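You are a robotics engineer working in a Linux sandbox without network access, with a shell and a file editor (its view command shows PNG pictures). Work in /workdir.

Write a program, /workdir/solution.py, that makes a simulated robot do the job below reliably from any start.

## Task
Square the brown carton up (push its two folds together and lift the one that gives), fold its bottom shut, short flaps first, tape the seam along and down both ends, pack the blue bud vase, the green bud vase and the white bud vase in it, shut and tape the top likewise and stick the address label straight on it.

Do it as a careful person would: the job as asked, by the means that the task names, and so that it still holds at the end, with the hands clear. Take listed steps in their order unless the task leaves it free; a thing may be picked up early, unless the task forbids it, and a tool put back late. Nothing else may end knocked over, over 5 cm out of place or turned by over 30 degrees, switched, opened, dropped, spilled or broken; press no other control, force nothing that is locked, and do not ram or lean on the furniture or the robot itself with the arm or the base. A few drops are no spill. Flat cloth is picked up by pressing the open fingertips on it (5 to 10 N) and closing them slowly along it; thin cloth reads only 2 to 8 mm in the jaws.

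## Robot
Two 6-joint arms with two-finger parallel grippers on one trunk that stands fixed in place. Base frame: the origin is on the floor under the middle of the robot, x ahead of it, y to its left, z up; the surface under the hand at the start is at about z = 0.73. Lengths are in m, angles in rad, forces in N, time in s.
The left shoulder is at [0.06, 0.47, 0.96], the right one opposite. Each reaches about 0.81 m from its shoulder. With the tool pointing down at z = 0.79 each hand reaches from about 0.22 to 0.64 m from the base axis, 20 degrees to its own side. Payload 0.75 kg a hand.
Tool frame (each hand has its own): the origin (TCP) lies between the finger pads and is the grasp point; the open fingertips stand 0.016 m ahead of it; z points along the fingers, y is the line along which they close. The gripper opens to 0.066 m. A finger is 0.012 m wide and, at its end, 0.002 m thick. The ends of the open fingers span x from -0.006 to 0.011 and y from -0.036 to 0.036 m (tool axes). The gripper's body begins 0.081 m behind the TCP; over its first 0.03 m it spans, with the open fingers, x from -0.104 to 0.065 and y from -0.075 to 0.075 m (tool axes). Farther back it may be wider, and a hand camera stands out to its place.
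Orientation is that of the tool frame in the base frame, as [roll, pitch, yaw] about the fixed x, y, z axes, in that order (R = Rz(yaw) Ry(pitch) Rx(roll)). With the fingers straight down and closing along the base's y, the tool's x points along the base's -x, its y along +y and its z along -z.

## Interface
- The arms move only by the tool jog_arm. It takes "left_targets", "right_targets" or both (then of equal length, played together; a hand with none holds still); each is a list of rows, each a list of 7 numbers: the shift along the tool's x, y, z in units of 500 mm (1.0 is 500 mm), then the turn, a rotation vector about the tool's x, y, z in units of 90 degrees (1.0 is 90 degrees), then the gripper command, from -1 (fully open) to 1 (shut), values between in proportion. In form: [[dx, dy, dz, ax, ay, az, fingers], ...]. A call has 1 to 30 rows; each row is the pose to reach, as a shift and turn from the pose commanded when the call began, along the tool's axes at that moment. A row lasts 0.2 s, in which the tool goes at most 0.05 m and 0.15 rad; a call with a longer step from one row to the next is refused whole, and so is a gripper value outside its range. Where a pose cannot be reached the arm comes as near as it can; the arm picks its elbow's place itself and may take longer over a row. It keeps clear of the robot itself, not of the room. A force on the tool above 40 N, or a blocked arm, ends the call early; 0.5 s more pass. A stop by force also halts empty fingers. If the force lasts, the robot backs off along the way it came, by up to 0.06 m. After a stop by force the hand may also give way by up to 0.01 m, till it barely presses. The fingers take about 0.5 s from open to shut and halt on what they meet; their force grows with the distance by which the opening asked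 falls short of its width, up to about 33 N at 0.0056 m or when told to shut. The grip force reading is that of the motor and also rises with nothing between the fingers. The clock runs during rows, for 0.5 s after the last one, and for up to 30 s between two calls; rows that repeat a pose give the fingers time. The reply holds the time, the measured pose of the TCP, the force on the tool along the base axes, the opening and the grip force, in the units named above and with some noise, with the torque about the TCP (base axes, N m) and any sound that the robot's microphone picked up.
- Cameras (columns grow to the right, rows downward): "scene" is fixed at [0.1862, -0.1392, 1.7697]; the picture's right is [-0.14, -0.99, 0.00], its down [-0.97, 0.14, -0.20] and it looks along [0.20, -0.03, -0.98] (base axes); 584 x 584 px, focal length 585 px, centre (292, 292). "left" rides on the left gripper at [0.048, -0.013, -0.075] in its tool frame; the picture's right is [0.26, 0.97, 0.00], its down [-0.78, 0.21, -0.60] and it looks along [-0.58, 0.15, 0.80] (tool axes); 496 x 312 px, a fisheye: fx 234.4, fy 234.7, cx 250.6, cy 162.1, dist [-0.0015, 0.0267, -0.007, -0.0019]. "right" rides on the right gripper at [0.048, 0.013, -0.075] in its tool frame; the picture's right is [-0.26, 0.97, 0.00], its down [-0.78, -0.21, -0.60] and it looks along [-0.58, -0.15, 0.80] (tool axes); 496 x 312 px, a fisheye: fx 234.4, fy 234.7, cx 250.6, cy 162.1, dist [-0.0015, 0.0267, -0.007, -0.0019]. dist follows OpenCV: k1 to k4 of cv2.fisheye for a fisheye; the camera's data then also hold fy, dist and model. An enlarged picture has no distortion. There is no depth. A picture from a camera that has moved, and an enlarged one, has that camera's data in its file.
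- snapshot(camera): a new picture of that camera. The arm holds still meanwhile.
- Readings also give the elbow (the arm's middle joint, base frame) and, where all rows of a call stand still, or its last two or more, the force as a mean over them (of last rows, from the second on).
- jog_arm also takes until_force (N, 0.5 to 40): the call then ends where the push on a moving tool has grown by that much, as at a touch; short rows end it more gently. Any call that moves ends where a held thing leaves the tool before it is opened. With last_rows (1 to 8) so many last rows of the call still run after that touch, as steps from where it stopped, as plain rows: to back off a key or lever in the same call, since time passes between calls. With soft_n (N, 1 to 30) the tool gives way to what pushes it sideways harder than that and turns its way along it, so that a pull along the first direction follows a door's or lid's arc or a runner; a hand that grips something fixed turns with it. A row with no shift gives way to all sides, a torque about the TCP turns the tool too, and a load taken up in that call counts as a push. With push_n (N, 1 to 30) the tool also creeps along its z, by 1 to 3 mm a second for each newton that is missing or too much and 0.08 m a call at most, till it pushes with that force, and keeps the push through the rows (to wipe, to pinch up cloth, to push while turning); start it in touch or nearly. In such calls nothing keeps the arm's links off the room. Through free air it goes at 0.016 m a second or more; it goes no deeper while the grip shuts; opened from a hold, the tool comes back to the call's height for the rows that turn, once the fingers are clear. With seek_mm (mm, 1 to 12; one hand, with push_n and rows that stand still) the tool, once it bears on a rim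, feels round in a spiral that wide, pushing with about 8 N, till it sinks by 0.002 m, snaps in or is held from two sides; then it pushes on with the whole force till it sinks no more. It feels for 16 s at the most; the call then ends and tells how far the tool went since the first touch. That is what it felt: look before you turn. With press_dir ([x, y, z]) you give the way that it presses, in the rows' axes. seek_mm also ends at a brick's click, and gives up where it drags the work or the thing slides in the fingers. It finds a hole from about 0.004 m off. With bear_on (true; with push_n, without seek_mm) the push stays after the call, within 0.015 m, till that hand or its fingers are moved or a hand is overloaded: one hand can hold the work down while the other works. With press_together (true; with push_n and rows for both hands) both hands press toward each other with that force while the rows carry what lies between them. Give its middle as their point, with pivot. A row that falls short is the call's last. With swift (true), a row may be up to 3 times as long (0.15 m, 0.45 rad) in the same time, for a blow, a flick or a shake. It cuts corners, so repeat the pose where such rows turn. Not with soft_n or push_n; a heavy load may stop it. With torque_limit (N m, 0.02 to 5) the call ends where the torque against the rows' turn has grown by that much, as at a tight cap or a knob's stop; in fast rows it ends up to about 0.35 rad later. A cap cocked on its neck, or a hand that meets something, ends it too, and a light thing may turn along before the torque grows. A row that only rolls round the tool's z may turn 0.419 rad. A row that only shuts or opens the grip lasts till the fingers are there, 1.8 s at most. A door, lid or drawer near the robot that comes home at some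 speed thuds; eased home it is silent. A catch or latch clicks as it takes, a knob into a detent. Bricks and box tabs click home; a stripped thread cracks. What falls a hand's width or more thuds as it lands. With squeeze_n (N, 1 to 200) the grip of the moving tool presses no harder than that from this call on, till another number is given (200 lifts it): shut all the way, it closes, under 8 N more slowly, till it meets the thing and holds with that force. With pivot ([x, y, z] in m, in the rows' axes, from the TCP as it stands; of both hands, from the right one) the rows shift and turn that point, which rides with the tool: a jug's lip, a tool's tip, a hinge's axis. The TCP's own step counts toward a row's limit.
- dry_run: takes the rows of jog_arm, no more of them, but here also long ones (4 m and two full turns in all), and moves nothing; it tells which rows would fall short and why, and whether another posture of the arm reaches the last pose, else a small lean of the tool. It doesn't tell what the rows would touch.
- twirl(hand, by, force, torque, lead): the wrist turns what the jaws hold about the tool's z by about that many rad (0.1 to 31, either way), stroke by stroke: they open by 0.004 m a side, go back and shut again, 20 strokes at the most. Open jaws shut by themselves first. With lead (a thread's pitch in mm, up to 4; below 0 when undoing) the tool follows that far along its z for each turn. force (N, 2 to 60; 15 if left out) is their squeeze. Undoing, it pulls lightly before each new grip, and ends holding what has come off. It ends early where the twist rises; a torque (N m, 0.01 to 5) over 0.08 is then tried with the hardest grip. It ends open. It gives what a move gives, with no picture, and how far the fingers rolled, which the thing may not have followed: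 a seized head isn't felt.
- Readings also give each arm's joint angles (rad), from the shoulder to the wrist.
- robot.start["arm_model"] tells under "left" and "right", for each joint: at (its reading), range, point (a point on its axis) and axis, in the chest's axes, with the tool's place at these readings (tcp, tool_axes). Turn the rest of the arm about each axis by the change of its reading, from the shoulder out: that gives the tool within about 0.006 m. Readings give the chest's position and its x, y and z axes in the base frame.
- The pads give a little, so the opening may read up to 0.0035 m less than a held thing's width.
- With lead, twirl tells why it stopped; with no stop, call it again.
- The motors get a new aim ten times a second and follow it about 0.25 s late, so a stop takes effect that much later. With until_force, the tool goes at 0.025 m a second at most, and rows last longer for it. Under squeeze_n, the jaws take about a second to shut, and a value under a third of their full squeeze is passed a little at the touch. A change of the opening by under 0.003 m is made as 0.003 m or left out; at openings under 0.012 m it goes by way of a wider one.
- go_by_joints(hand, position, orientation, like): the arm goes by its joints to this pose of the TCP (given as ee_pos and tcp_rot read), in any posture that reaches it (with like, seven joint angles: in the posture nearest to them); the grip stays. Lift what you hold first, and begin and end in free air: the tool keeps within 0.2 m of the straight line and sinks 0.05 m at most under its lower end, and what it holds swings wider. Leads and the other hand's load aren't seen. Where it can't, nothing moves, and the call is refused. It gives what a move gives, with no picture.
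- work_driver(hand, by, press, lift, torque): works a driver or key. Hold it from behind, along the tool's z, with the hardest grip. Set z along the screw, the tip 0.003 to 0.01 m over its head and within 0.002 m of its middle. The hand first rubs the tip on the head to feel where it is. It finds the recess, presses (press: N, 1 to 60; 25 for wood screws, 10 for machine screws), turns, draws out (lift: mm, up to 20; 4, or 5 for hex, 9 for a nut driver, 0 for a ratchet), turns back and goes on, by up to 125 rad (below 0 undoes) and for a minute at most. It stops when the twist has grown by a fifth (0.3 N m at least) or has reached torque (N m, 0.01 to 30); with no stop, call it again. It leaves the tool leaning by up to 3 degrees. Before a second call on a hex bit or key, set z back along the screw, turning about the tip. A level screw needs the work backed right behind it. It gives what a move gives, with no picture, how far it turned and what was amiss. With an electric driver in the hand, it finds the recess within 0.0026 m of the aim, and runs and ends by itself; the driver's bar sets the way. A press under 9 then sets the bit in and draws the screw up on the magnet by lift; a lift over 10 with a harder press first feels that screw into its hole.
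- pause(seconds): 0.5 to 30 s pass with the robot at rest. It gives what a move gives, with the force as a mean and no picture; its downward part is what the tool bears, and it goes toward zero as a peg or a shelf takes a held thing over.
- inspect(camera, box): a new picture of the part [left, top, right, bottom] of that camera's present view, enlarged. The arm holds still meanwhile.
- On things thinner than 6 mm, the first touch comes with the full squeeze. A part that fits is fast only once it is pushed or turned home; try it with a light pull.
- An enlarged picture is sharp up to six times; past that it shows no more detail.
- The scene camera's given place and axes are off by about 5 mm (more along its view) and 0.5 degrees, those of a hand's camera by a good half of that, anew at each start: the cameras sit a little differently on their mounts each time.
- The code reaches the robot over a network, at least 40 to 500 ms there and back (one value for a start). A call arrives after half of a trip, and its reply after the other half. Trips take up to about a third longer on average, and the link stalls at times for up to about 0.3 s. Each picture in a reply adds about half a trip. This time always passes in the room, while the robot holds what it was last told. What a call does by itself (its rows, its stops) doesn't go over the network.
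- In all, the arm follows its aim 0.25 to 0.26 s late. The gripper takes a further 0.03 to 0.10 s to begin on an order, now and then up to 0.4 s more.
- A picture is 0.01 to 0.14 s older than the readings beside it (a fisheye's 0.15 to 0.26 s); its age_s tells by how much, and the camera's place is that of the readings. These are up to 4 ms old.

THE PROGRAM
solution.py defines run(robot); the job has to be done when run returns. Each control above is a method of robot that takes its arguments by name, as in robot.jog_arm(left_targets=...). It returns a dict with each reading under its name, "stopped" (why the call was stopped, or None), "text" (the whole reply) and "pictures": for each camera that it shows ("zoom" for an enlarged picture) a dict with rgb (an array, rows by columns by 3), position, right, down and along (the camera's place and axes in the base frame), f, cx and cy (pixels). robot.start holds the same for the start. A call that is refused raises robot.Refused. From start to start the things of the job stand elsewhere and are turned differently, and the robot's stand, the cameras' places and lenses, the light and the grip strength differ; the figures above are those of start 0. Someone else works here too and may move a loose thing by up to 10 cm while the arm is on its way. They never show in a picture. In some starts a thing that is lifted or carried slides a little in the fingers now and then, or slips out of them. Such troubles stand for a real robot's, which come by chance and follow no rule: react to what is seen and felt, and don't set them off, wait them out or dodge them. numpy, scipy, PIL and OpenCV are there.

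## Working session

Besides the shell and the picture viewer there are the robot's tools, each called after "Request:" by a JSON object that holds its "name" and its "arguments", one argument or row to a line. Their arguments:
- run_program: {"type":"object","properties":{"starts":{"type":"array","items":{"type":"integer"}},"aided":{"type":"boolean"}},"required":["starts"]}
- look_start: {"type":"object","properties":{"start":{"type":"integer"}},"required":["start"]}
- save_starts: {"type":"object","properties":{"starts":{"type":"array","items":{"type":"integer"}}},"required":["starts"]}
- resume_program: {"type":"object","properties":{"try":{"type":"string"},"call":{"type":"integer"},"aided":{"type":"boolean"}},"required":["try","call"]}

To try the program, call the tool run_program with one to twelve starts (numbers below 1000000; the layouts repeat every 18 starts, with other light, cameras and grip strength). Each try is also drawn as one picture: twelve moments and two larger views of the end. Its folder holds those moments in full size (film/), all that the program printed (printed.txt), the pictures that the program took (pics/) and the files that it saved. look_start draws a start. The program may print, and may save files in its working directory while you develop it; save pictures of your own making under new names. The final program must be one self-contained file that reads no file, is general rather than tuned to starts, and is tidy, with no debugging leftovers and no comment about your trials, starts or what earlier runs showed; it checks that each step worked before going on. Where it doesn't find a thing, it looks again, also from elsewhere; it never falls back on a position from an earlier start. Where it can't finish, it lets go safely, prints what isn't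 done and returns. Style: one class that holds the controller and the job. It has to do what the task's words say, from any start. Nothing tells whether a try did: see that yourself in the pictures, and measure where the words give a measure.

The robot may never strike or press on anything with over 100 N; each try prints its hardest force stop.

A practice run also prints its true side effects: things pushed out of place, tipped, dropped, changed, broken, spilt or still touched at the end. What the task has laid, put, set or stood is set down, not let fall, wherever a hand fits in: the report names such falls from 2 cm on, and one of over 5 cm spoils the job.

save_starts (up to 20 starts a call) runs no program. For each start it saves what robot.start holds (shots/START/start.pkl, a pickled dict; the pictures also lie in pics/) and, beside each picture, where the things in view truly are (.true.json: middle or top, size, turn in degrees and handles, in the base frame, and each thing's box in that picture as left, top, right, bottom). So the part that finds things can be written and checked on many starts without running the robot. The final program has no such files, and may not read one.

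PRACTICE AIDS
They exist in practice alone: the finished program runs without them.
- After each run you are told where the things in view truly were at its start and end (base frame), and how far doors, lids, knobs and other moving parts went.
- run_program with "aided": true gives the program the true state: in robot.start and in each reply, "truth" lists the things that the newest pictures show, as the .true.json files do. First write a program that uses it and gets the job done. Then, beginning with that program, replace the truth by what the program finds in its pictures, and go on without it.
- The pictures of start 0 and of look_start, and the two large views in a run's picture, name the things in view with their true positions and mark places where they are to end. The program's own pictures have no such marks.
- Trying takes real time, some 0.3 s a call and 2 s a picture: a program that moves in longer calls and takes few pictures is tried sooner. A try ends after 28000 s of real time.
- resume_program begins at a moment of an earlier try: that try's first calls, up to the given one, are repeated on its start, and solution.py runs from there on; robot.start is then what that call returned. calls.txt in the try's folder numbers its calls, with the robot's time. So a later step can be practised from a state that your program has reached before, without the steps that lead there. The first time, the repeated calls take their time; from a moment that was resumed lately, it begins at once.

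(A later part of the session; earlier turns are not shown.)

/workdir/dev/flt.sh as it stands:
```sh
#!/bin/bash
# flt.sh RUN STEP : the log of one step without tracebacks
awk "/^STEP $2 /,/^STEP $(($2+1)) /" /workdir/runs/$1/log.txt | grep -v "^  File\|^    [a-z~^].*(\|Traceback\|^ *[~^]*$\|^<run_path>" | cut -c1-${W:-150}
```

```bash
cd /workdir; cat src/9_job.py; W=170 dev/flt.sh 147_start4052 5 | head -150
```

```text
    # ------------------------------------------------------------ the job

    def square(self):
        """Opens the flat carton into a square tube that lies on a long wall."""
        if self.retrying:
            self.measure_tube()
        if abs(self.tube[3] - np.pi / 2) > 8 * DEG:
            self.make_room()
            self.drag_flat()
            self.open_carton()
            self.find_tube()
        if abs(self.tube[3] - np.pi / 2) > 8 * DEG:
            raise Trouble('the carton is not square')

    def stand(self):
        """Stands the tube, bottom up, where both hands can work on it."""
        self.site = plan_work(self.obstacles(['carton']), self.edge)[0]
        self.note('site', self.site, min(work_margins(self.site, self.obstacles(['carton']), self.edge)))  # dev
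        if self.retrying:
            self.find_carton(False)
        if not self.stands:
            self.stand_carton()
        self.find_box()

    def spread(self, lean=-6):
        """Bends the long flaps outward unless both already lean by so many degrees."""
        self.place_box()
        if max(self.box[4 + FRONT], self.box[4 + BACK]) > lean * DEG:
            self.spread_flaps()
            self.find_box()

    def shut_short(self):
        """Folds the short flaps in and checks that they stay down."""
        self.spread(-1)
        self.fold_short_flaps()
        self.find_box()
        if min(self.box[4 + NEAR], self.box[4 + FAR]) < 76 * DEG:
            raise Trouble('a short flap stands too high')

    def shut_and_tape(self):
        """Folds the long flaps in, tapes them and checks the seam and both ends."""
        self.place_box()
        if self.retrying and self.tape_is_on():
            return
        self.fold_long_flaps()
        self.take_gun()
        self.tape_seam()
        self.put_gun()
        self.find_box()
        if not self.tape_is_on():
            raise Trouble('the tape does not cover the seam and both ends')

    def turn(self):
        """Turns the carton onto its shut bottom, by way of its back wall."""
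        if self.retrying:
            self.find_carton(True)
        if not self.upright:
            self.find_box()
            self.lay_down()
            self.find_tube()
        if not self.stands:
            self.stand_carton()
        self.find_box()

    def pack(self, colour):
        """Sets a vase into the carton and checks that it is there."""
        self.place_box()
        if not (self.retrying and self.is_packed(colour)):
            self.park()
            self.find_vases(list(self.vases))
            self.park()
            self.pack_vase(colour)
            if not self.is_packed(colour):
                raise Trouble(f'the {colour} vase was not seen in the carton')
        del self.vases[colour]
        self.blocks.pop(colour, None)

    def stick_label(self):
        """Sticks the label on a long top flap and checks that it lies straight."""
        if self.load['left'].name == 'label':
            self.find_box()
        else:
            self.place_box()
            if not self.retrying or self.label_turn() is None:
                self.take_label()
        if self.load['left'].name == 'label':
            self.lay_label()
        self.smooth_label()
        self.find_box()
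        turn = self.label_turn()
        if turn is None or turn > 5 * DEG:
            raise Trouble('the label does not lie straight on the carton')

    def return_gun(self):
        """Lays the gun back if it is not in its place, and takes the hands clear."""
        if self.gun_home is not None:
            self.take_gun()
            self.put_gun()
        self.park()

    def recover(self):
        """Takes the hands clear of the work and puts back what they hold."""
        for side in ('right', 'left'):
            now = self.goal(side)
            back = shifted(now, -0.04 * now[:3, 2] * (now[2, 2] > -0.77 and not self.load[side].name))
            for rise in (0.09, 0.05, 0.02) if now[2, 3] < 0.97 else ():
                try:
                    self.glide(0.015, **{side: [back, raised(back, rise)]})
                    break
                except Trouble:
                    continue
        for side in SIDES:
            if self.load[side].name == 'gun':
                self.put_gun()
            elif self.load[side].name == 'hanging gun':
                self.lay_gun()
            elif self.load[side].name in COLOURS:
                self.set_vase_down(side, self.vases[self.load[side].name])
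        self.park()

    def gets_clear(self):
        """Tries a few times to recover. Tells whether that worked."""
        for _ in range(4):
            with suppress(Trouble, self.robot.Refused):
                self.recover()
                return True
        return False

    def attempt(self, name, step):
        """Does a step, and again after trouble. Tells whether it got done."""
        for tries in range(4):
            self.retrying = tries > 0
            try:
                self.keep_watch()
                step()
                return True
            except Exception as trouble:
                print(f'Trouble with {name}: {trouble}.')
                if not self.gets_clear():
                    break
        if self.load['left'].name == 'label':
            with suppress(Trouble, self.robot.Refused):
                self.put_label_back()
        return False

    def steps(self):
        return [('looking round', self.survey),
                ('squaring the carton', self.square),
                ('standing the carton', self.stand),
                ('spreading the bottom flaps', self.spread),
                ('folding the short bottom flaps', self.shut_short),
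                ('shutting and taping the bottom', self.shut_and_tape),
                ('turning the carton over', self.turn),
                ('spreading the top flaps', self.spread),
                *[(f'packing the {colour} vase', partial(self.pack, colour)) for colour in COLOURS],
                ('folding the short top flaps', self.shut_short),
                ('shutting and taping the top', self.shut_and_tape),
                ('sticking the label on', self.stick_label),
                ('laying the tape gun back', self.return_gun)]

    def work(self, first=0):
        steps = self.steps()
        for k, (name, step) in list(enumerate(steps))[first:]:
            if not self.attempt(name, step):
                print('Not done: ' + ', '.join(name for name, _ in steps[k:]) + '.')
                return
        print('The carton is packed, taped and labelled.')

STEP 5 shutting and taping the bottom
   watch [0.01, 0.0, 0.0, 0.0, 0.02]
   box [ 0.394 -0.163] [138.866  88.117  95.495  -8.243  95.329 -11.293] [] 0.8461538461538461
   still [-0.932 -0.368] [ 0.315 -0.018 -1.025  0.914 -0.673  0.329] 0.918552036199095
   box [ 0.405 -0.181] [146.04   87.069  95.98   -7.844  97.032 -12.912] [] 0.8133333333333334
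   still [-1.154 -0.51 ] [ 0.507  0.145 -2.753  1.011 -2.886  1.53 ] 0.9488372093023256
  long l [ 0.395 -0.158  0.901] e[-2 -2  4] F[ 1 -2 12] r [ 0.379 -0.186  0.901] e[ 1 -1  4] F[-5 -3 15]
  two l [ 0.37  -0.163  0.9  ] e[-2  1  3] F[ 12 -16   8] r [ 0.38  -0.184  0.902] e[2 0 5] F[-3 -1 15]
  held l [ 0.367 -0.161  0.899] e[-5  2  3] F[ 5 -8 14] r [ 0.351 -0.227  0.967] e[ 1 -1  1] F[8 5 0]
   gun fit 2 [ 0.655 -0.534 11.876] [0.56] 0.8384615384615385 109
   gun q [-0.324  0.137  2.276  1.232  0.345  1.5  ] [-0.324  0.528  2.284  2.259  0.426  0.408] 0.24544733603291358
   gun near 1.0 60
   handle 0.0219 22.0
   slip [ 1.315 -1.597  0.511] [-0.649 -9.921  0.797] [0.93]
   still [1.042 2.637] [-3.097 -0.142  0.     0.     0.     0.   ] 1.0
   slip [-0.103 -0.461  0.214] [0.012 0.616 0.319] [0.91, 0.9]
   lean 116 0.9530895686391845
   gun [ -0.14   0.   115.  ] [-0.141 -0.001  0.001] []
   gun [ -0.14   -0.039 116.   ] [-0.14  -0.001 -0.036] []
   gun [ -0.14   -0.039 116.   ] [-0.137 -0.002 -0.044] []
   slip [0.397 0.577 0.353] [ 0.4    0.088 -0.227] [0.91, 0.91]
   gun [ -0.14   -0.038 116.   ] [-0.137 -0.002 -0.04 ] []
   gun [ -0.14   -0.038 116.   ] [-0.138 -0.002 -0.034] []
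   slip [0.168 0.404 0.263] [ 0.352 -0.055 -0.772] [0.86, 0.88]
   gun [ -0.14   -0.037 116.   ] [-0.14  -0.002 -0.035] []
   gun [ -0.14   -0.037 116.   ] [-0.14  -0.002 -0.033] ['heard: rip']
   slip [0.697 0.04  0.163] [0.194 0.4   0.132] [0.86, 0.91]
   gun [ -0.14   -0.012 116.   ] [-0.14  -0.    -0.013] []
   gun [ -0.14   -0.012 116.   ] [-0.138 -0.001 -0.011] ['heard: rip']
   slip [0.335 0.054 0.212] [ 0.19  -0.73   0.007] [0.86, 0.88]
   gun [-0.09   0.017 85.   ] [-0.092 -0.004  0.019] []
   gun [-0.09   0.013 85.    -0.     6.   ] [-0.09  -0.003  0.016] ['heard: rip']
   gun [-0.09   0.017 85.     2.     3.   ] [-0.086  0.001  0.018] []
   gun [-0.05   0.017 85.    -0.     6.   ] [-0.049 -0.002  0.017] ['heard: rip']
   gun [-0.05   0.018 85.     2.     3.   ] [-0.047 -0.     0.019] []
   gun [-0.01   0.018 85.    -0.     6.   ] [-0.008 -0.001  0.018] ['heard: rip']
   gun [-0.01   0.019 85.     2.     3.   ] [-0.005  0.002  0.018] []
   slip [ 0.457 -0.951  0.131] [-0.238 -0.314  1.36 ] [0.98, 0.98]
  aside l [ 0.416 -0.119  0.9  ] e[3 1 3] F[ 4 -5 17] r [ 0.434 -0.178  1.089] e[-3  2  2] F[ 1  1 -8]
   gun [ 0.023  0.019 82.    -0.     6.   ] [0.026 0.    0.017] []
   gun [ 0.023  0.018 82.     2.     3.   ] [ 0.027 -0.001  0.017] []
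   >> 411 ['heard: snap, rip']
   gun [ 0.023  0.018 82.    -0.281  8.   ] [0.026 0.    0.017] ['heard: snap, rip']
   gun [ 0.023  0.018 82.     2.     3.   ] [0.027 0.001 0.017] []
Trouble with shutting and taping the bottom: the tape has torn.
TROUBLE 5 call 412 <run_path>.Trouble: the tape has torn
   l [ 0.416 -0.119  0.9  ] e[3 1 3] F[ 2 -2 17] r [ 0.401 -0.153  1.086] e[-2  1 -1] F[ 0 -1 -9]
 [655] trouble:  
  things []
   >> 416 ['heard: snap']
   >> 417 ['heard: thud', 'stopped in row 9 (right hand): the held thing left the tool; the commanded pose is now the measured one']
IN RECOVER 285, in glide
TROUBLE 5 call 420 <run_path>.Trouble: the tape has torn
   l [ 0.418 -0.085  1.017] e[2 1 9] F[ 1  0 -4] r [ 0.499 -0.519  0.943] e[ 0 -2  0] F[-2  1  3]
 [672] trouble:  
  things []
   watch [0.0, 0.0, 0.0, 0.0]
   gun fit 2 [  0.592  -0.64  -30.439] [0.51, 0.34] 0.7404580152671756 97
   box [ 0.405 -0.176] [144.307  88.583  90.     87.923  84.796  85.469] [0.46, 0.53, 0.53, 0.62, 0.69] 0.6917098445595855
   redder [20. 19. 19. 18. 18. 17.  3. -1. -0. -0. -0. 10. 11. -1. -0. -0. -0. -1. -1.]
   redder [22. 22. 22. 22. 23. 20.  0. -1. -2. -1.  2. 20. 19.  1. -1. -1. -0. -0. -0.]
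   redder [15. 16. 17. 18. 18. 19. 16.  2. -0. -1. -0.  2. 16. 15.  2. -1. -1. -0. -1.]
   still [-0.434 -0.678] [ 0.284 -0.339  0.     0.     0.     0.   ] 0.9290780141843972
  long l [ 0.394 -0.153  0.9  ] e[-5 -2  3] F[ 6 -8 13] r [ 0.382 -0.178  0.902] e[3 1 5] F[-5 -3 16]
  two l [ 0.372 -0.157  0.9  ] e[-2  1  3] F[ 11 -16   7] r [ 0.381 -0.178  0.901] e[2 2 4] F[-2 -2 15]
  held l [ 0.369 -0.154  0.899] e[-5  4  3] F[ 1 -1 12] r [ 0.349 -0.22   0.968] e[-1  0  1] F[ 7  5 -2]
   gun fit 2 [  0.587  -0.644 -32.96 ] [0.52, 0.37] 0.7019867549668874 106
   gun q [ 0.08   0.101  2.33  -1.246  0.417 -1.385] [ 0.08   0.511  2.338 -2.156  0.478 -0.392] 0.31366188151470475
   gun near 1.0 59
   handle 0.0219 22.2
   slip [ 0.798 -1.541  1.519] [-0.628 -9.38   0.589] [0.98]
   still [-0.884  1.33 ] [-0.106 -0.434  0.     0.     0.     0.   ] 0.9318181818181818
   slip [-2.536 -0.811  2.816] [-0.136 -1.824  0.073] [0.82, 0.91]
   lean 112 0.9827660781912235
   gun [ -0.14   0.   112.  ] [-0.138  0.002 -0.001] []
   gun [ -0.14   -0.039 112.   ] [-0.14  -0.002 -0.037] []
   gun [ -0.14   -0.039 112.   ] [-0.133 -0.005 -0.036] []
   slip [-0.223  1.01   0.394] [ 0.571  0.371 -1.163] [0.93, 0.93]
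   gun [ -0.14   -0.038 112.   ] [-0.137 -0.003 -0.037] []
   gun [ -0.14   -0.038 112.   ] [-0.136 -0.003 -0.038] []
   slip [0.484 0.268 0.35 ] [0.271 0.033 0.76 ] [0.93, 0.89]
   gun [ -0.14   -0.037 112.   ] [-0.134 -0.003 -0.038] []
   gun [ -0.14   -0.037 112.   ] [-0.137 -0.002 -0.036] []
   slip [0.577 0.201 0.325] [ 0.266 -0.215  0.052] [0.91, 0.91]
   gun [ -0.14   -0.033 112.   ] [-0.138 -0.002 -0.031] []
   gun [ -0.14   -0.033 112.   ] [-0.136 -0.003 -0.03 ] ['heard: rip']
   slip [ 0.703 -0.004  0.334] [ 0.129  0.547 -0.017] [0.91, 0.93]
   gun [ -0.14   -0.012 112.   ] [-0.135 -0.001 -0.016] []
   gun [ -0.14   -0.012 112.   ] [-0.135 -0.004 -0.01 ] ['heard: rip']
   slip [ 0.697 -0.253  0.221] [ 0.095 -0.575 -0.265] [0.93, 0.89]
   gun [-0.09   0.017 85.   ] [-0.09  -0.005  0.019] []
   gun [-0.09   0.013 85.    -0.     6.   ] [-0.088 -0.003  0.017] ['heard: rip']
   gun [-0.09   0.017 85.     2.     3.   ] [-0.084 -0.001  0.017] []
   gun [-0.05   0.017 85.    -0.     6.   ] [-0.046 -0.     0.017] ['heard: rip']
   gun [-0.05   0.017 85.     2.     3.   ] [-0.045 -0.001  0.017] []
   gun [-0.01   0.017 85.    -0.     6.   ] [-0.008 -0.001  0.017] ['heard: rip']
   gun [-0.01   0.018 85.     2.     3.   ] [-0.005 -0.001  0.017] []
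   slip [ 0.108 -0.326  0.359] [-0.099 -1.371  1.149] [0.96, 0.96]
  aside l [ 0.41  -0.118  0.9  ] e[ 0 -1  2] F[  9 -10  15] r [ 0.429 -0.177  1.088] e[-4  3  0] F[ 6  4 -4]
   gun [ 0.023  0.018 82.    -0.     6.   ] [ 0.026 -0.001  0.017] ['heard: rip']
   gun [ 0.023  0.017 82.     2.     3.   ] [ 0.028 -0.001  0.017] []
   gun [ 0.057  0.017 69.    -0.     6.   ] [0.058 0.    0.017] ['heard: rip']
   gun [ 0.057  0.017 69.     2.     3.   ] [ 0.058 -0.     0.017] []
   gun [ 0.09   0.017 57.    -0.     6.   ] [0.088 0.001 0.017] ['heard: rip, rip']
   gun [ 0.09   0.017 57.     2.     3.   ] [0.09  0.002 0.017] []
   gun [ 0.097  0.017 55.     2.     3.   ] [0.097 0.001 0.017] []
   slip [0.174 0.349 0.391] [ 0.194 -0.565 -0.024] [1.0, 1.0]
   gun [ 0.136  0.021 40.   ] [0.133 0.002 0.021] []
  in l [ 0.392 -0.139  0.9  ] e[-3 -2  3] F[ 12 -16  22] r [ 0.209 -0.021  1.05 ] e[ 1  0 -1] F[  0 -10  -5]
   gun [ 0.14  -0.012 23.   ] [ 0.137  0.003 -0.011] []
   gun [ 0.14  -0.012 23.   ] [ 0.136  0.004 -0.009] ['heard: rip']
   slip [ 0.498 -1.75  -0.028] [-0.701 -2.559  3.152] [0.98, 0.95]
   gun [ 0.14 -0.03 25.  ] [ 0.138  0.002 -0.026] []
   gun [ 0.14 -0.03 25.  ] [ 0.136 -0.001 -0.028] []
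   slip [ 0.433 -0.635  0.135] [-0.38  -0.985  1.413] [0.95, 0.98]
   gun [ 0.14  -0.042 28.   ] [ 0.139 -0.003 -0.041] []
   gun [ 0.14  -0.042 28.   ] [ 0.134  0.    -0.04 ] []
   slip [-0.03  -0.669  0.18 ] [-0.225 -0.839  0.77 ] [0.98, 0.98]
   gun [ 0.14 -0.04 28.  ] [ 0.135  0.    -0.038] []
   gun [ 0.14 -0.04 28.  ] [ 0.136 -0.    -0.037] []
   slip [ 0.545 -0.478  2.849] [-0.18   0.685  0.346] [0.88, 0.98]
   gun [ 0.14  -0.042 28.   ] [ 0.138  0.002 -0.04 ] []
   gun [ 0.14  -0.042 28.   ] [ 0.137  0.001 -0.04 ] []
   slip [-0.312 -0.162  0.11 ] [-0.133  0.017 -0.297] [0.95, 0.98]
   gun [ 0.14 -0.04 28.  ] [ 0.138  0.001 -0.038] []
   gun [ 0.14 -0.04 28.  ] [ 0.135  0.001 -0.038] []
   slip [-0.075 -0.464  0.11 ] [-0.15   0.208  0.039] [0.98, 0.98]
   gun [ 0.14  -0.036 28.   ] [ 0.136  0.002 -0.035] []
   gun [ 0.14  -0.036 28.   ] [ 0.136 -0.    -0.034] []
   slip [-0.131 -0.037  0.028] [-0.327  0.305  0.131] [0.93, 0.95]
   gun [ 0.14 -0.03 28.  ] [ 0.138  0.002 -0.029] []
   gun [ 0.14 -0.03 28.  ] [ 0.137  0.001 -0.029] []
   slip [-0.246  0.578  0.185] [-0.197  0.496  0.12 ] [0.93, 0.96]
   >> 582 ['heard: snap']
   gun [ 0.19   0.036 45.   ] [ 0.19  -0.     0.036] ['heard: snap']
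  ended l [ 0.388 -0.139  0.9  ] e[-8 -1  3] F[ 0 -2 22] r [0.168 0.004 1.075] e[-1  0 -1] F[  0   0 -11]
   slip [-0.015  0.032  0.061] [-0.195 -0.229 -0.675] [0.95, 0.91]
  laid l [ 0.469 -0.036  0.986] e[2 3 8] F[ 5 -5 -3] r [ 0.475 -0.544  0.747] e[ 3 -1  2] F[-3  2  5]
   box [ 0.414 -0.18 ] [146.586  88.608  89.942  85.137  89.682  85.987] [0.49, 0.55, 0.54, 0.72, 0.75] 0.7496774193548387
   redder [20. 20. 18. 19. 18. 18. 17. 16. 15. 14. 14. 13. 12. 11. 10.  7.  4.  1. -3.]
   redder [23. 22. 22. 22. 22. 22. 22. 22. 22. 22. 22. 21. 21. 21. 20. 21. 21. 20. 21.]
   redder [22. 21. 21.]
   redder [ 9. 10. 10.]
 [964] after:  
MARK m6 call 636 t 965.7
STEP 6 turning the carton over
```

```bash
cd /workdir; W=130 dev/flt.sh 147_start4054 5 | grep -v "   slip\|redder" | head -50; echo ......; W=130 dev/flt.sh 147_start4054 4 | head -24;  echo ......; W=130 dev/flt.sh 147_start4061 2 | head -24; echo ......;  W=130 dev/flt.sh 147_start4061 4 | head -24
```

```text
STEP 5 shutting and taping the bottom
   watch [0.0, 0.0, 0.0, 0.0, 0.01]
   box [ 0.376 -0.204] [146.551  87.183  88.054 -10.513  87.599 -12.508] [] 0.8940677966101694
   still [-0.184 -0.778] [ 0.6   -0.544  0.084  0.487  1.459  1.11 ] 0.8698630136986302
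   box [ 0.393 -0.22 ] [147.507  86.922  87.53  -10.23   90.703 -11.992] [] 0.9351851851851852
   still [ 0.445 -0.589] [ 0.22  -0.097  1.269  0.145  3.332  0.794] 0.9310344827586207
  long l [ 0.384 -0.197  0.898] e[-2 -1  1] F[ 12 -19  16] r [ 0.369 -0.225  0.901] e[ 1 -1  4] F[-1 -1 15]
  two l [ 0.36  -0.201  0.897] e[-2  3  0] F[  9 -15   8] r [ 0.368 -0.224  0.9  ] e[0 0 4] F[-2  0 16]
  held l [ 0.358 -0.199  0.897] e[-4  5  1] F[  7 -15  14] r [ 0.34  -0.268  0.965] e[-1 -1 -2] F[ 1  2 -6]
   gun fit 2 [ 0.621 -0.665  3.888] [0.66] 0.8407643312101911 132
   gun q [-0.634  0.159  2.243  1.177  0.455  1.423] [-0.634  0.539  2.251  1.995  0.462  0.522] 0.34086816114148955
   gun near 1.0 61
   handle 0.022 20.7
   still [1.284 3.88 ] [-2.473 -0.021  0.     0.     0.     0.   ] 0.9607843137254902
   lean 116 0.9606624108099105
   gun [ -0.14   0.   115.  ] [-0.135 -0.001  0.001] []
   gun [ -0.14   -0.039 116.   ] [-0.138 -0.003 -0.039] []
   gun [ -0.14   -0.039 116.   ] [-0.137  0.001 -0.041] []
   gun [ -0.14   -0.038 116.   ] [-0.137 -0.001 -0.037] []
   gun [ -0.14   -0.038 116.   ] [-0.138  0.002 -0.038] []
   gun [ -0.14   -0.037 116.   ] [-0.138 -0.003 -0.037] []
   gun [ -0.14   -0.037 116.   ] [-0.137  0.001 -0.039] ['heard: rip']
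   gun [ -0.14   -0.012 116.   ] [-0.137  0.    -0.012] []
   gun [ -0.14   -0.012 116.   ] [-0.137  0.001 -0.012] []
   gun [ -0.14   -0.012 116.   ] [-0.138  0.    -0.013] []
   gun [ -0.14   -0.012 116.   ] [-0.138  0.002 -0.012] []
   gun [ -0.14   -0.015 116.   ] [-0.138 -0.003 -0.014] []
   gun [ -0.14   -0.015 116.   ] [-0.137  0.002 -0.016] []
   gun [ -0.14   -0.009 116.   ] [-0.136  0.001 -0.012] []
   gun [ -0.14   -0.009 116.   ] [-0.137  0.001 -0.01 ] []
   gun [ -0.14   -0.012 116.   ] [-0.138  0.001 -0.012] []
   gun [ -0.14   -0.012 116.   ] [-0.138  0.001 -0.013] []
   gun [-0.09   0.017 85.   ] [-0.094 -0.001  0.018] []
   >> 506 ['heard: snap, rip']
   gun [-0.09   0.013 85.    -0.     6.   ] [-0.088 -0.004  0.016] ['heard: snap, rip']
   gun [-0.09   0.017 85.     2.     3.   ] [-0.084  0.003  0.017] []
Trouble with shutting and taping the bottom: the tape has torn.
TROUBLE 5 call 507 <run_path>.Trouble: the tape has torn
   l [ 0.355 -0.197  0.898] e[-7  6  1] F[-2  4 12] r [ 0.488 -0.259  1.091] e[-5  2  0] F[ -1   0 -11]
 [839] trouble:  
  things []
  laid l [ 0.357 -0.174  1.018] e[1 0 6] F[-3  4 -1] r [ 0.442 -0.645  0.74 ] e[4 1 3] F[-5  4  6]
   watch [0.0, 0.0, 0.0, 0.0, 0.21]
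   box [ 0.394 -0.216] [146.986  88.83   87.913  54.021  88.171  53.619] [0.45, 0.59, 0.6, 0.81, 0.61] 0.8125854993160054
   still [ 0.513 -0.306] [-0.007 -0.345  0.     4.277  0.    -0.355] 0.8904761904761904
  long l [ 0.386 -0.191  0.898] e[-1  1  1] F[ 6 -9 13] r [ 0.369 -0.219  0.901] e[1 0 4] F[ 0  0 16]
  two l [ 0.362 -0.196  0.899] e[-1  3  2] F[  9 -17   7] r [ 0.369 -0.218  0.901] e[0 1 4] F[-1  0 16]
  held l [ 0.359 -0.193  0.897] e[-3  6  1] F[  7 -12  13] r [ 0.342 -0.261  0.969] e[1 1 2] F[ 9  4 -3]
   gun fit 2 [ 0.625 -0.668  3.167] [0.66] 0.8481012658227848 134
   gun q [-0.624  0.166  2.232  1.174  0.443  1.445] [-0.624  0.543  2.239  2.009  0.452  0.53 ] 0.3285499948919815
......
STEP 4 folding the short bottom flaps
   watch [0.0, 0.0, 0.0, 0.0, 0.0]
   box [ 0.391 -0.217] [140.945  91.715   0.13   -9.657   1.838 -12.303] [] 0.8460207612456747
   still [-0.059  0.018] [-0.     0.002 -0.033 -0.167  0.007  0.165] 0.9186746987951807
  short l [ 0.347 -0.18   0.878] e[ 0  2 -4] F[1 1 7] r [ 0.436 -0.254  0.882] e[ 1 -1  0] F[2 1 8]
  tuck l [ 0.347 -0.178  0.871] e[  1   4 -11] F[-1  6  4] r [ 0.455 -0.269  0.85 ] e[-4  2 -6] F[3 2 8]
   still [-2.468  1.618] [ 0.376 -0.824  0.     0.31   0.    -0.127] 0.28662420382165604
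Trouble with folding the short bottom flaps: the carton has been moved.
TROUBLE 4 call 276 <run_path>.Trouble: the carton has been moved
   l [ 0.273 -0.083  0.975] e[ 0  0 -1] F[  4 -17  -1] r [ 0.458 -0.267  0.947] e[1 2 4] F[ 5  3 -4]
 [456] trouble:  
  things []
   watch [0.0, 0.0, 0.0, 0.0, 0.02]
   box [ 0.367 -0.197] [140.597  89.066  71.985 -10.305  85.073 -12.384] [0.62, 0.78, 0.81, 0.43, 0.45] 0.8128571428571428
   still [-0.684 -1.169] [ 0.323 -0.305 -0.558  1.007  1.154 -0.267] 0.7986111111111112
   box [ 0.394 -0.219] [146.236  87.203  69.782 -10.037  90.042 -13.142] [0.71, 0.89, 0.91, 0.48, 0.57] 0.9075297225891678
   still [ 0.186 -1.035] [ 0.479 -0.365 -2.611  0.612  3.727  0.567] 0.9276595744680851
  short l [ 0.347 -0.186  0.875] e[ 0  3 -7] F[0 0 5] r [ 0.442 -0.252  0.881] e[ 0 -1 -1] F[1 1 5]
  tuck l [ 0.347 -0.185  0.87 ] e[  1   4 -12] F[-1  6  4] r [ 0.463 -0.266  0.85 ] e[-4  0 -6] F[2 2 8]
   still [-13.54    8.524] [ 0.912 -0.551  0.343  0.721  4.414  1.098] 0.8984375
  tuck l [ 0.263 -0.096  0.978] e[0 2 2] F[ 1 -5 -3] r [ 0.308 -0.168  0.851] e[-1 -4 -4] F[1 2 8]
   box [ 0.376 -0.204] [146.642  87.418  88.009 -10.139  88.364 -12.295] [0.65, 0.8, 0.85, 0.45, 0.5] 0.854493580599144
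 [672] after:  
MARK m5 call 395 t 675.3
......
STEP 2 standing the carton
   watch [0.0, 0.0, 0.0, 0.0, 0.0]
   site [ 0.39  -0.215  2.478] 0.010885904022030757
   hold (-90, 10, 38)
   lies [ 0.485 -1.495  0.262] 1.0
   pinch 0.0033
   >> 158 ["right hand out of reach, approached as far as the arm can: row 1 (row 1: the arm can't take that pose from this postur
Trouble with standing the carton: an arm fell short of a pose.
TROUBLE 2 call 160 <run_path>.Trouble: an arm fell short of a pose
   l [0.164 0.249 0.986] e[-2  4  1] F[ 2 -3  1] r [ 0.436 -0.162  0.914] e[1 0 0] F[2 3 6]
 [289] trouble:  
  things []
   watch [0.0, 0.0, 0.0, 0.01, 0.01]
   site [ 0.395 -0.215  2.478] 0.009071783841633763
   tube [ 0.42  -0.176] [-39.533  90.782] 0.3767123287671233
   box [ 0.39  -0.213] [141.679  89.833   1.034  -0.756   0.877  -9.115] [0.88, 0.69, 0.64, 0.08, 0.17] 0.8753501400560224
   box [ 0.39  -0.213] [141.57   89.96    1.243  -0.414   0.905  -9.129] [0.88, 0.7, 0.65, 0.08, 0.12] 0.8767908309455588
 [379] after:  
MARK m3 call 226 t 383.2
STEP 3 spreading the bottom flaps
......
STEP 4 folding the short bottom flaps
   watch [0.0, 0.0, 0.0, 0.0, 0.0]
   box [ 0.384 -0.218] [139.32   91.201   0.756 -11.124   0.822 -14.416] [] 0.8537037037037037
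   still [ 0.12  -0.348] [ 0.086  0.16  -1.248  0.019 -0.161 -0.066] 0.9012345679012346
  short l [ 0.341 -0.18   0.88 ] e[ 0  1 -3] F[ 1 -6  7] r [ 0.428 -0.259  0.884] e[ 1 -3  1] F[5 1 9]
  tuck l [ 0.341 -0.179  0.873] e[  0   2 -10] F[-1  4  4] r [ 0.448 -0.273  0.852] e[-3  0 -4] F[3 2 8]
   still [-14.443  13.459] [ 0.383 -1.648  1.079  0.192  2.014  0.243] 0.8367346938775511
Trouble with folding the short bottom flaps: the carton has been moved.
TROUBLE 4 call 302 <run_path>.Trouble: the carton has been moved
   l [ 0.27  -0.081  0.978] e[0 0 3] F[  4 -16  -1] r [ 0.449 -0.271  0.945] e[0 0 2] F[ 2  0 -5]
 [516] trouble:  
  things []
   watch [0.0, 0.0, 0.0, 0.0, 0.0]
   box [ 0.37  -0.204] [139.215  89.871  73.371 -10.871  85.929 -14.675] [0.64, 0.77, 0.83, 0.49, 0.54] 0.8105849582172702
   still [-0.66  -1.067] [ 0.862 -0.85   0.439 -0.081  0.375  0.155] 0.8232558139534883
   box [ 0.393 -0.22 ] [144.455  86.859  74.651 -10.432  86.235 -16.277] [0.7, 0.83, 0.86, 0.55, 0.54] 0.8729281767955801
   still [ 0.019 -0.314] [ 0.445 -0.334 -0.931 -0.66   0.864  2.   ] 0.9438775510204082
  short l [ 0.348 -0.184  0.875] e[ 1  3 -8] F[ 1 -6  7] r [ 0.439 -0.254  0.88 ] e[-1  0 -3] F[4 2 7]
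  tuck l [ 0.347 -0.183  0.869] e[  1   4 -13] F[0 3 4] r [ 0.461 -0.269  0.85 ] e[-3 -1 -5] F[3 2 7]
   still [-9.063  9.504] [ 2.318  0.032  0.599 -0.387  4.821  2.628] 0.9127906976744186
  tuck l [ 0.265 -0.093  0.975] e[-1  2 -1] F[  2 -14  -1] r [ 0.311 -0.165  0.851] e[-1 -2 -4] F[0 2 7]
   box [ 0.38  -0.204] [146.418  87.031  87.095 -10.296  88.648 -16.208] [0.67, 0.79, 0.83, 0.57, 0.54] 0.8227146814404432
 [739] after:  
MARK m5 call 421 t 742.6
```

```bash
cd /workdir; cat src/6_control.py
```

```text
# ---------------------------------------------------------------- controller and job

class Trouble(Exception):
    """A step did not go as planned."""


# What an arm was last told: the joint readings aimed at, the way each joint last ran, the push and the pose sent.
Order = namedtuple('Order', 'aim sense push sent')
COLOURS = ('blue', 'green', 'white')
# The angles that the short and the long flaps may have: open, sprung back or shut.
FLAP_STATES = ((0, 0), (55, 0), (86, 0), (88, 55), (90, 90))
BOARD_SLIDE = 0.04
NO_PUSH = np.zeros(3)
# What a hand holds: its name, mass, centre of weight and outer points, and the hand's pose in that thing's frame.
Load = namedtuple('Load', 'name mass centre points grasp')
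NO_LOAD = Load(None, 0.0, np.zeros(3), np.zeros((0, 3)), np.eye(4))


class Packer:
    def __init__(self, robot):
        self.robot = robot
        self.q, self.opening, self.heard = {}, {}, []
        self.read(robot.start)
        self.errors = np.zeros(len(ERROR_SPREAD))
        self.order = {side: Order(q, np.zeros(6), NO_PUSH, forward(side, q)) for side, q in self.q.items()}
        self.leads = {side: np.zeros((2, 6)) for side in SIDES}
        self.grip = {side: WIDE for side in SIDES}
        self.load = {side: NO_LOAD for side in SIDES}
        self.whites = {camera: [] for camera in ERRORS}
        self.scene = None
        self.blocks = {'robot': BODY, 'easel': [EASEL], 'unknown': [UNKNOWN]}
        self.sightings, self.places, self.vases = [], [], {}
        self.tube = self.box = self.board = self.board_home = self.label = self.gun = self.edge = self.site = None
        self.watched = self.peeling = self.gun_home = self.fallen = None
        self.lifted = self.upright = self.stands = self.flipped = self.retrying = False

    # ------------------------------------------------------------ moving

    def read(self, reply):
        for side in SIDES:
            self.q[side] = np.delete(np.array(reply[side + '_joint angles'], float), 2)
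            self.opening[side] = reply[side + '_opening']
        self.heard += re.findall(r'heard:.*', reply['text'])
        return reply

    def offsets(self, side):
        return self.errors[ERRORS[side]][:6]

    def at(self, side):
        return forward(side, self.q[side] + self.offsets(side))

    def goal(self, side):
        return forward(side, self.order[side].aim + self.offsets(side))

    def next_order(self, side, last, aim, push):
        """The order that brings the soft joints to an aim, against their friction, the weights and a push."""
        sense = np.clip(last.sense + (aim - last.aim) / 0.002, -1, 1)
        sag, bend = (give(side, aim, force, self.load[side][1:3]) for force in (NO_PUSH, push))
        friction = sense * (JOINT_FRICTION + LOAD_FRICTION * np.abs(sag))
        lead = (self.leads[side][0] * (1 - sense) + self.leads[side][1] * (1 + sense)) / 2
        sent = np.clip(aim + bend + friction + lead, JOINT_LOW + 0.01, JOINT_HIGH - 0.01)
        return Order(aim, sense, push, forward(side, sent))

    def learn(self, side, run):
        """Corrects the leads of the joints that have just run through free air."""
        miss = np.clip(self.order[side].aim - self.q[side], -0.008, 0.008)
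        self.leads[side] += 0.6 * miss * np.array([run < -0.005, run > 0.005])

    def send_by_joints(self, side, order):
        reply = self.read(self.robot.go_by_joints(
            hand=side, position=order.sent[:3, 3].tolist(), like=np.insert(order.aim, 2, 0).tolist(),
            orientation=Rotation.from_matrix(order.sent[:3, :3]).as_euler('xyz').tolist()))
        self.order[side] = order
        return reply

    def resume(self):
        """After a stop the robot has dropped its commands, so both arms take up their orders again."""
        for side in SIDES:
            self.send_by_joints(side, self.order[side])

    def check_loads(self, reply):
        """Halts when a thing has slipped. It counts as gone unless the shutting fingers have caught it again."""
        for side, load in self.load.items():
            slipped = f'({side} hand): the held thing left' in reply['text'] and self.grip[side] == 0
            if slipped or load.mass and self.opening[side] < 0.008:
                self.load[side], self.fallen = NO_LOAD, apply(self.at(side), load.centre)
                self.order[side] = self.next_order(side, self.order[side], self.q[side], NO_PUSH)
                self.resume()
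                self.play({side: [self.order[side]] * 5})
                if load.mass and self.opening[side] > 0.008:
                    self.load[side] = load
                raise Trouble(f'the {side} hand has lost its hold')

    @staticmethod
    def as_row(step, opening):
        return np.r_[step[:3, 3] / 0.5, rotation_vector(step[:3, :3]) / (90 * DEG), 1 - 2 * opening / WIDE].tolist()

    def play(self, orders, grips=(), **options):
        """Plays equally long lists of orders as rows, and goes on once after a stop."""
        done, stops, count = 0, 0, len(next(iter(orders.values())))
        before = dict(self.grip)
        self.grip.update(grips)
        openings = {side: np.linspace(before[side], self.grip[side], count + 1)[1:] for side in orders}
        while done < count:
            rows = {}
            for side in orders:
                steps = [inverse(self.order[side].sent) @ order.sent for order in orders[side][done:done + 30]]
                rows[side + '_targets'] = list(map(self.as_row, steps, openings[side][done:]))
            reply = self.read(self.robot.jog_arm(**rows, **options))
            short = re.search(r'out of reach.*?row (\d+)', reply['text'])
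            row = short or re.search(r'in row (\d+)', reply['text'])
            played = max(int(row.group(1)) - 3 if row else 0, 0) if short or reply['stopped'] else 30
            done = min(done + played, count)
            if played:
                self.order.update({side: orders[side][done - 1] for side in orders})
            self.check_loads(reply)
            if short or reply['stopped']:
                stops += 1
                self.resume()
            if short:
                self.blocks['robot'] = [(T, half + 0.006) for T, half in self.blocks['robot']]
                raise Trouble('an arm fell short of a pose')
            if stops > 1:
                raise Trouble('an arm was stopped: ' + str(reply['stopped']))

    def glide(self, step=0.03, grips=(), free=False, **paths):
        """Moves the hands in step along straight lines through poses, each alone or paired with a push."""
        paths = {side: path if isinstance(path, list) else [path] for side, path in paths.items()}
        poses, pushes = {side: [self.goal(side)] for side in paths}, {side: [self.order[side].push] for side in paths}
        for k in range(max(map(len, paths.values()))):
            ends = {side: split(path[min(k, len(path) - 1)]) for side, path in paths.items()}
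            count = 1 + int(max(max(*np.divide(apart(poses[side][-1], T), (step, 0.1)),
                                    norm(push - pushes[side][-1]) / 5)
                                for side, (T, push) in ends.items()))
            for side, (T, push) in ends.items():
                poses[side] += between(poses[side][-1], T, count)
                pushes[side] += list(np.linspace(pushes[side][-1], push, count + 1)[1:])
        orders = {}
        for side in paths:
            offsets = self.offsets(side)
            qs = follow(side, self.order[side].aim + offsets, [within_reach(side, T) for T in poses[side][1:]])
            if qs is None or np.any(qs - offsets < JOINT_LOW - 0.1) or np.any(qs - offsets > JOINT_HIGH + 0.1):
                raise Trouble(f'the {side} arm cannot reach a pose')
            orders[side] = [self.order[side]]
            for q, push in zip(qs, pushes[side][1:]):
                orders[side].append(self.next_order(side, orders[side][-1], q - offsets, push))
        self.play(self.in_short_rows(orders), grips)
        for side in paths if free else ():
            self.learn(side, orders[side][-1].aim - orders[side][max(-4, -len(orders[side]))].aim)

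    @staticmethod
    def in_short_rows(orders):
        """The orders after the first, with more between them wherever a row would be too long."""
        rows = {side: [] for side in orders}
        for k in range(1, len(next(iter(orders.values())))):
            steps = [(*apart(way[k - 1].sent, way[k].sent), np.abs(way[k].aim - way[k - 1].aim).max())
                     for way in orders.values()]
            count = 1 + int(np.divide(steps, (0.048, 0.145, 0.16)).max())
            for side, way in orders.items():
                rows[side] += [way[k]._replace(sent=T) for T in between(way[k - 1].sent, way[k].sent, count)]
        return rows

    def settle(self, step=0.03, grips=(), **paths):
        """Glides through free air and learns from where the joints come to rest."""
        self.glide(step, grips, True, **paths)

    def fingers(self, side, opening, squeeze=200):
        """Opens or shuts a hand, and waits till shutting fingers have come to rest."""
        self.grip[side] = opening
        self.play({side: [self.order[side]] * 2}, squeeze_n=squeeze)
        before = np.inf
        while not opening and 0.001 < self.opening[side] < before - 0.0005:
            before = self.opening[side]
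            self.wait(0.5)

    def hold(self, side, name, mass, centre, points, grasp):
        """Notes that a hand holds a thing, whose centre of weight and outer points are given in its own frame."""
        self.load[side] = Load(name, mass, apply(inverse(grasp), centre), apply(inverse(grasp), points), grasp)
        self.blocks.pop(name, None)

    def let_go(self, side, opening):
        self.load[side] = NO_LOAD
        with suppress(Trouble):
            self.glide(**{side: self.goal(side)})
        self.fingers(side, opening)

    def wait(self, seconds):
        self.read(self.robot.pause(seconds=seconds))

    def obstacles(self, without=()):
        return [block for name, blocks in self.blocks.items() if name not in without for block in blocks]

    def clearances(self, side, qs):
        """Distance of an arm from each obstacle and from the other arm (rows), for postures (columns)."""
        points = np.vstack([hand_points(side, self.grip[side]), self.load[side].points])
        both = [qs if each == side else self.order[each].aim[None] + self.offsets(each) for each in SIDES]
        return np.vstack([room(side, qs, self.obstacles() + [TABLE_BLOCK], points), arm_gap(*both) + 0.01])

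    def route(self, side, start, end):
        """Postures to pass on the way to the end, so that the arm comes no nearer to anything than it must."""
        needed = np.minimum(self.clearances(side, np.array([start, end])).min(axis=1), 0.025)

        def slack(stations):
            qs = np.vstack([np.linspace(a, b, 3 + int(np.abs(b - a).max() / 0.06))
                            for a, b in zip([start] + stations, stations)])
            return (self.clearances(side, qs).min(axis=1) - needed).min()

        def lifted(q, angle):
            return [np.maximum(q - angle * np.eye(6)[1], JOINT_LOW + 0.1)] if angle else []

        lifts = sorted(itertools.product((0, 0.15, 0.35, 0.6), repeat=2), key=sum)
        best = (-np.inf, None)
        for middle, (first, last) in itertools.product(([], [PARK[side]]), lifts):
            stations = lifted(start, first) + middle + lifted(end, last) + [end]
            best = max(best, (slack(stations), stations), key=lambda pair: pair[0])
            if best[0] > -0.002:
                break
        if best[0] < -0.015:
            raise Trouble(f'the {side} arm finds no free way')
        return best[1]

    def trace(self, side, q):
        """Glides gently to a posture along the way that the joints take."""
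        start = self.order[side].aim + self.offsets(side)
        qs = np.linspace(start, q, 2 + int(np.abs(q - start).max() / 0.09))
        self.settle(0.04, **{side: list(forward(side, qs[1:]))})

    def swing(self, side, q, halvings=3):
        """Goes straight by the joints to a posture, in shorter stretches where it is far or the robot refuses."""
        last, reply = self.order[side], None
        if np.abs(q - last.aim).max() < 2.6:
            with suppress(self.robot.Refused):
                reply = self.send_by_joints(side, self.next_order(side, last, q - self.offsets(side), NO_PUSH))
                self.check_loads(reply)
        if reply is None and halvings:
            for stop in ((last.aim + self.offsets(side) + q) / 2, q):
                self.swing(side, stop, halvings - 1)
        elif reply is None:
            self.trace(side, q)
        elif reply['stopped']:
            self.order[side] = last
            self.resume()
            raise Trouble(f'the {side} arm was stopped on its way')
        else:
            self.learn(side, self.order[side].aim - last.aim)

    def ferry(self, side, q):
        """Carries a load to a posture. Rows are gentler, but only the joints' way leads through a straight wrist."""
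        bends = self.order[side].aim[4], q[4]
        if np.prod(bends) > 0 and np.abs(bends).min() > 0.1:
            self.trace(side, q)
        if np.abs(self.q[side] + self.offsets(side) - q).max() > 0.15:
            self.swing(side, q)

    def travel(self, side, q, opening=None):
        if opening is not None and opening != self.grip[side]:
            self.fingers(side, opening)
        for station in self.route(side, self.order[side].aim + self.offsets(side), q):
            (self.ferry if self.load[side].mass else self.swing)(side, station)

    def reach(self, side, poses, opening=None):
        """Travels to the first of some poses, in the posture that suits all of them."""
        qs = easiest(side, [within_reach(side, T) for T in filled(poses)])
        if ease(qs) < -0.12:
            raise Trouble(f'the {side} arm cannot reach the work')
        self.travel(side, qs[0], opening)

    def park(self, *sides):
        for side in sides or SIDES:
            self.travel(side, PARK[side] + self.offsets(side))

    # ------------------------------------------------------------ looking

    def developed(self, picture, camera):
        """A picture as a view, with its camera as it was given."""
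        view = dict(picture, camera=camera, q=self.q.get(camera))
        view.update({name: np.array(picture[name], float) for name in ('position', 'right', 'down', 'along')})
        whites = self.whites[camera]
        white = table_colour(view) if len(whites) < (1 if camera == 'scene' else 5) else None
        whites += [] if white is None else [white]
        view['maps'] = tint_maps(view['rgb'], np.median(whites, axis=0) if whites else np.ones(3))
        return view

    def snapshot(self, camera):
        if camera != 'scene':
            self.wait(0.5)
        return self.developed(self.robot.snapshot(camera=camera)['pictures'][camera], camera)

    def zoom(self, centre, half):
        """The scene camera's enlarged view of so much round a point."""
        size = np.array(self.scene['rgb'].shape[1::-1])
        span = min(half * self.scene['f'] / norm(centre - self.scene['position']), size.min() / 2)
        middle = np.clip(project(self.scene, np.asarray(centre)), span, size - span)
        box = [int(v) for v in (*(middle - span), *(middle + span))]
        return self.developed(self.robot.inspect(camera='scene', box=box)['pictures']['zoom'], 'scene')

    def true(self, *views):
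        return [corrected(view, self.errors) for view in views]

    def tour(self, side, target, distance, count, pitches=(40, 55, 70, 85), facing=Z, cone=66):
        """Yields a hand's views of a point, from the nearest good posture on through postures far from each other."""
        qs = viewpoints(side, np.asarray(target), distance, pitches)
        if len(qs):
            sights = unit(apply(forward(side, qs), MOUNT[side][None])[:, 0] - target)
            qs = qs[(self.clearances(side, qs).min(axis=0) > 0.035) & (sights @ facing > np.cos(cone * DEG))]
        weights = np.array([2, 2, 2, 1, 1.5, 0.6])
        gaps = norm((qs - self.q[side]) * weights) if len(qs) else []
        for k in range(min(count, len(qs))):
            q = qs[np.argmax(gaps) if k else np.argmin(gaps)]
            gaps = np.minimum(gaps if k else np.inf, norm((qs - q) * weights))
            self.travel(side, q, None if self.load[side].name else WIDE)
            yield self.snapshot(side)
```

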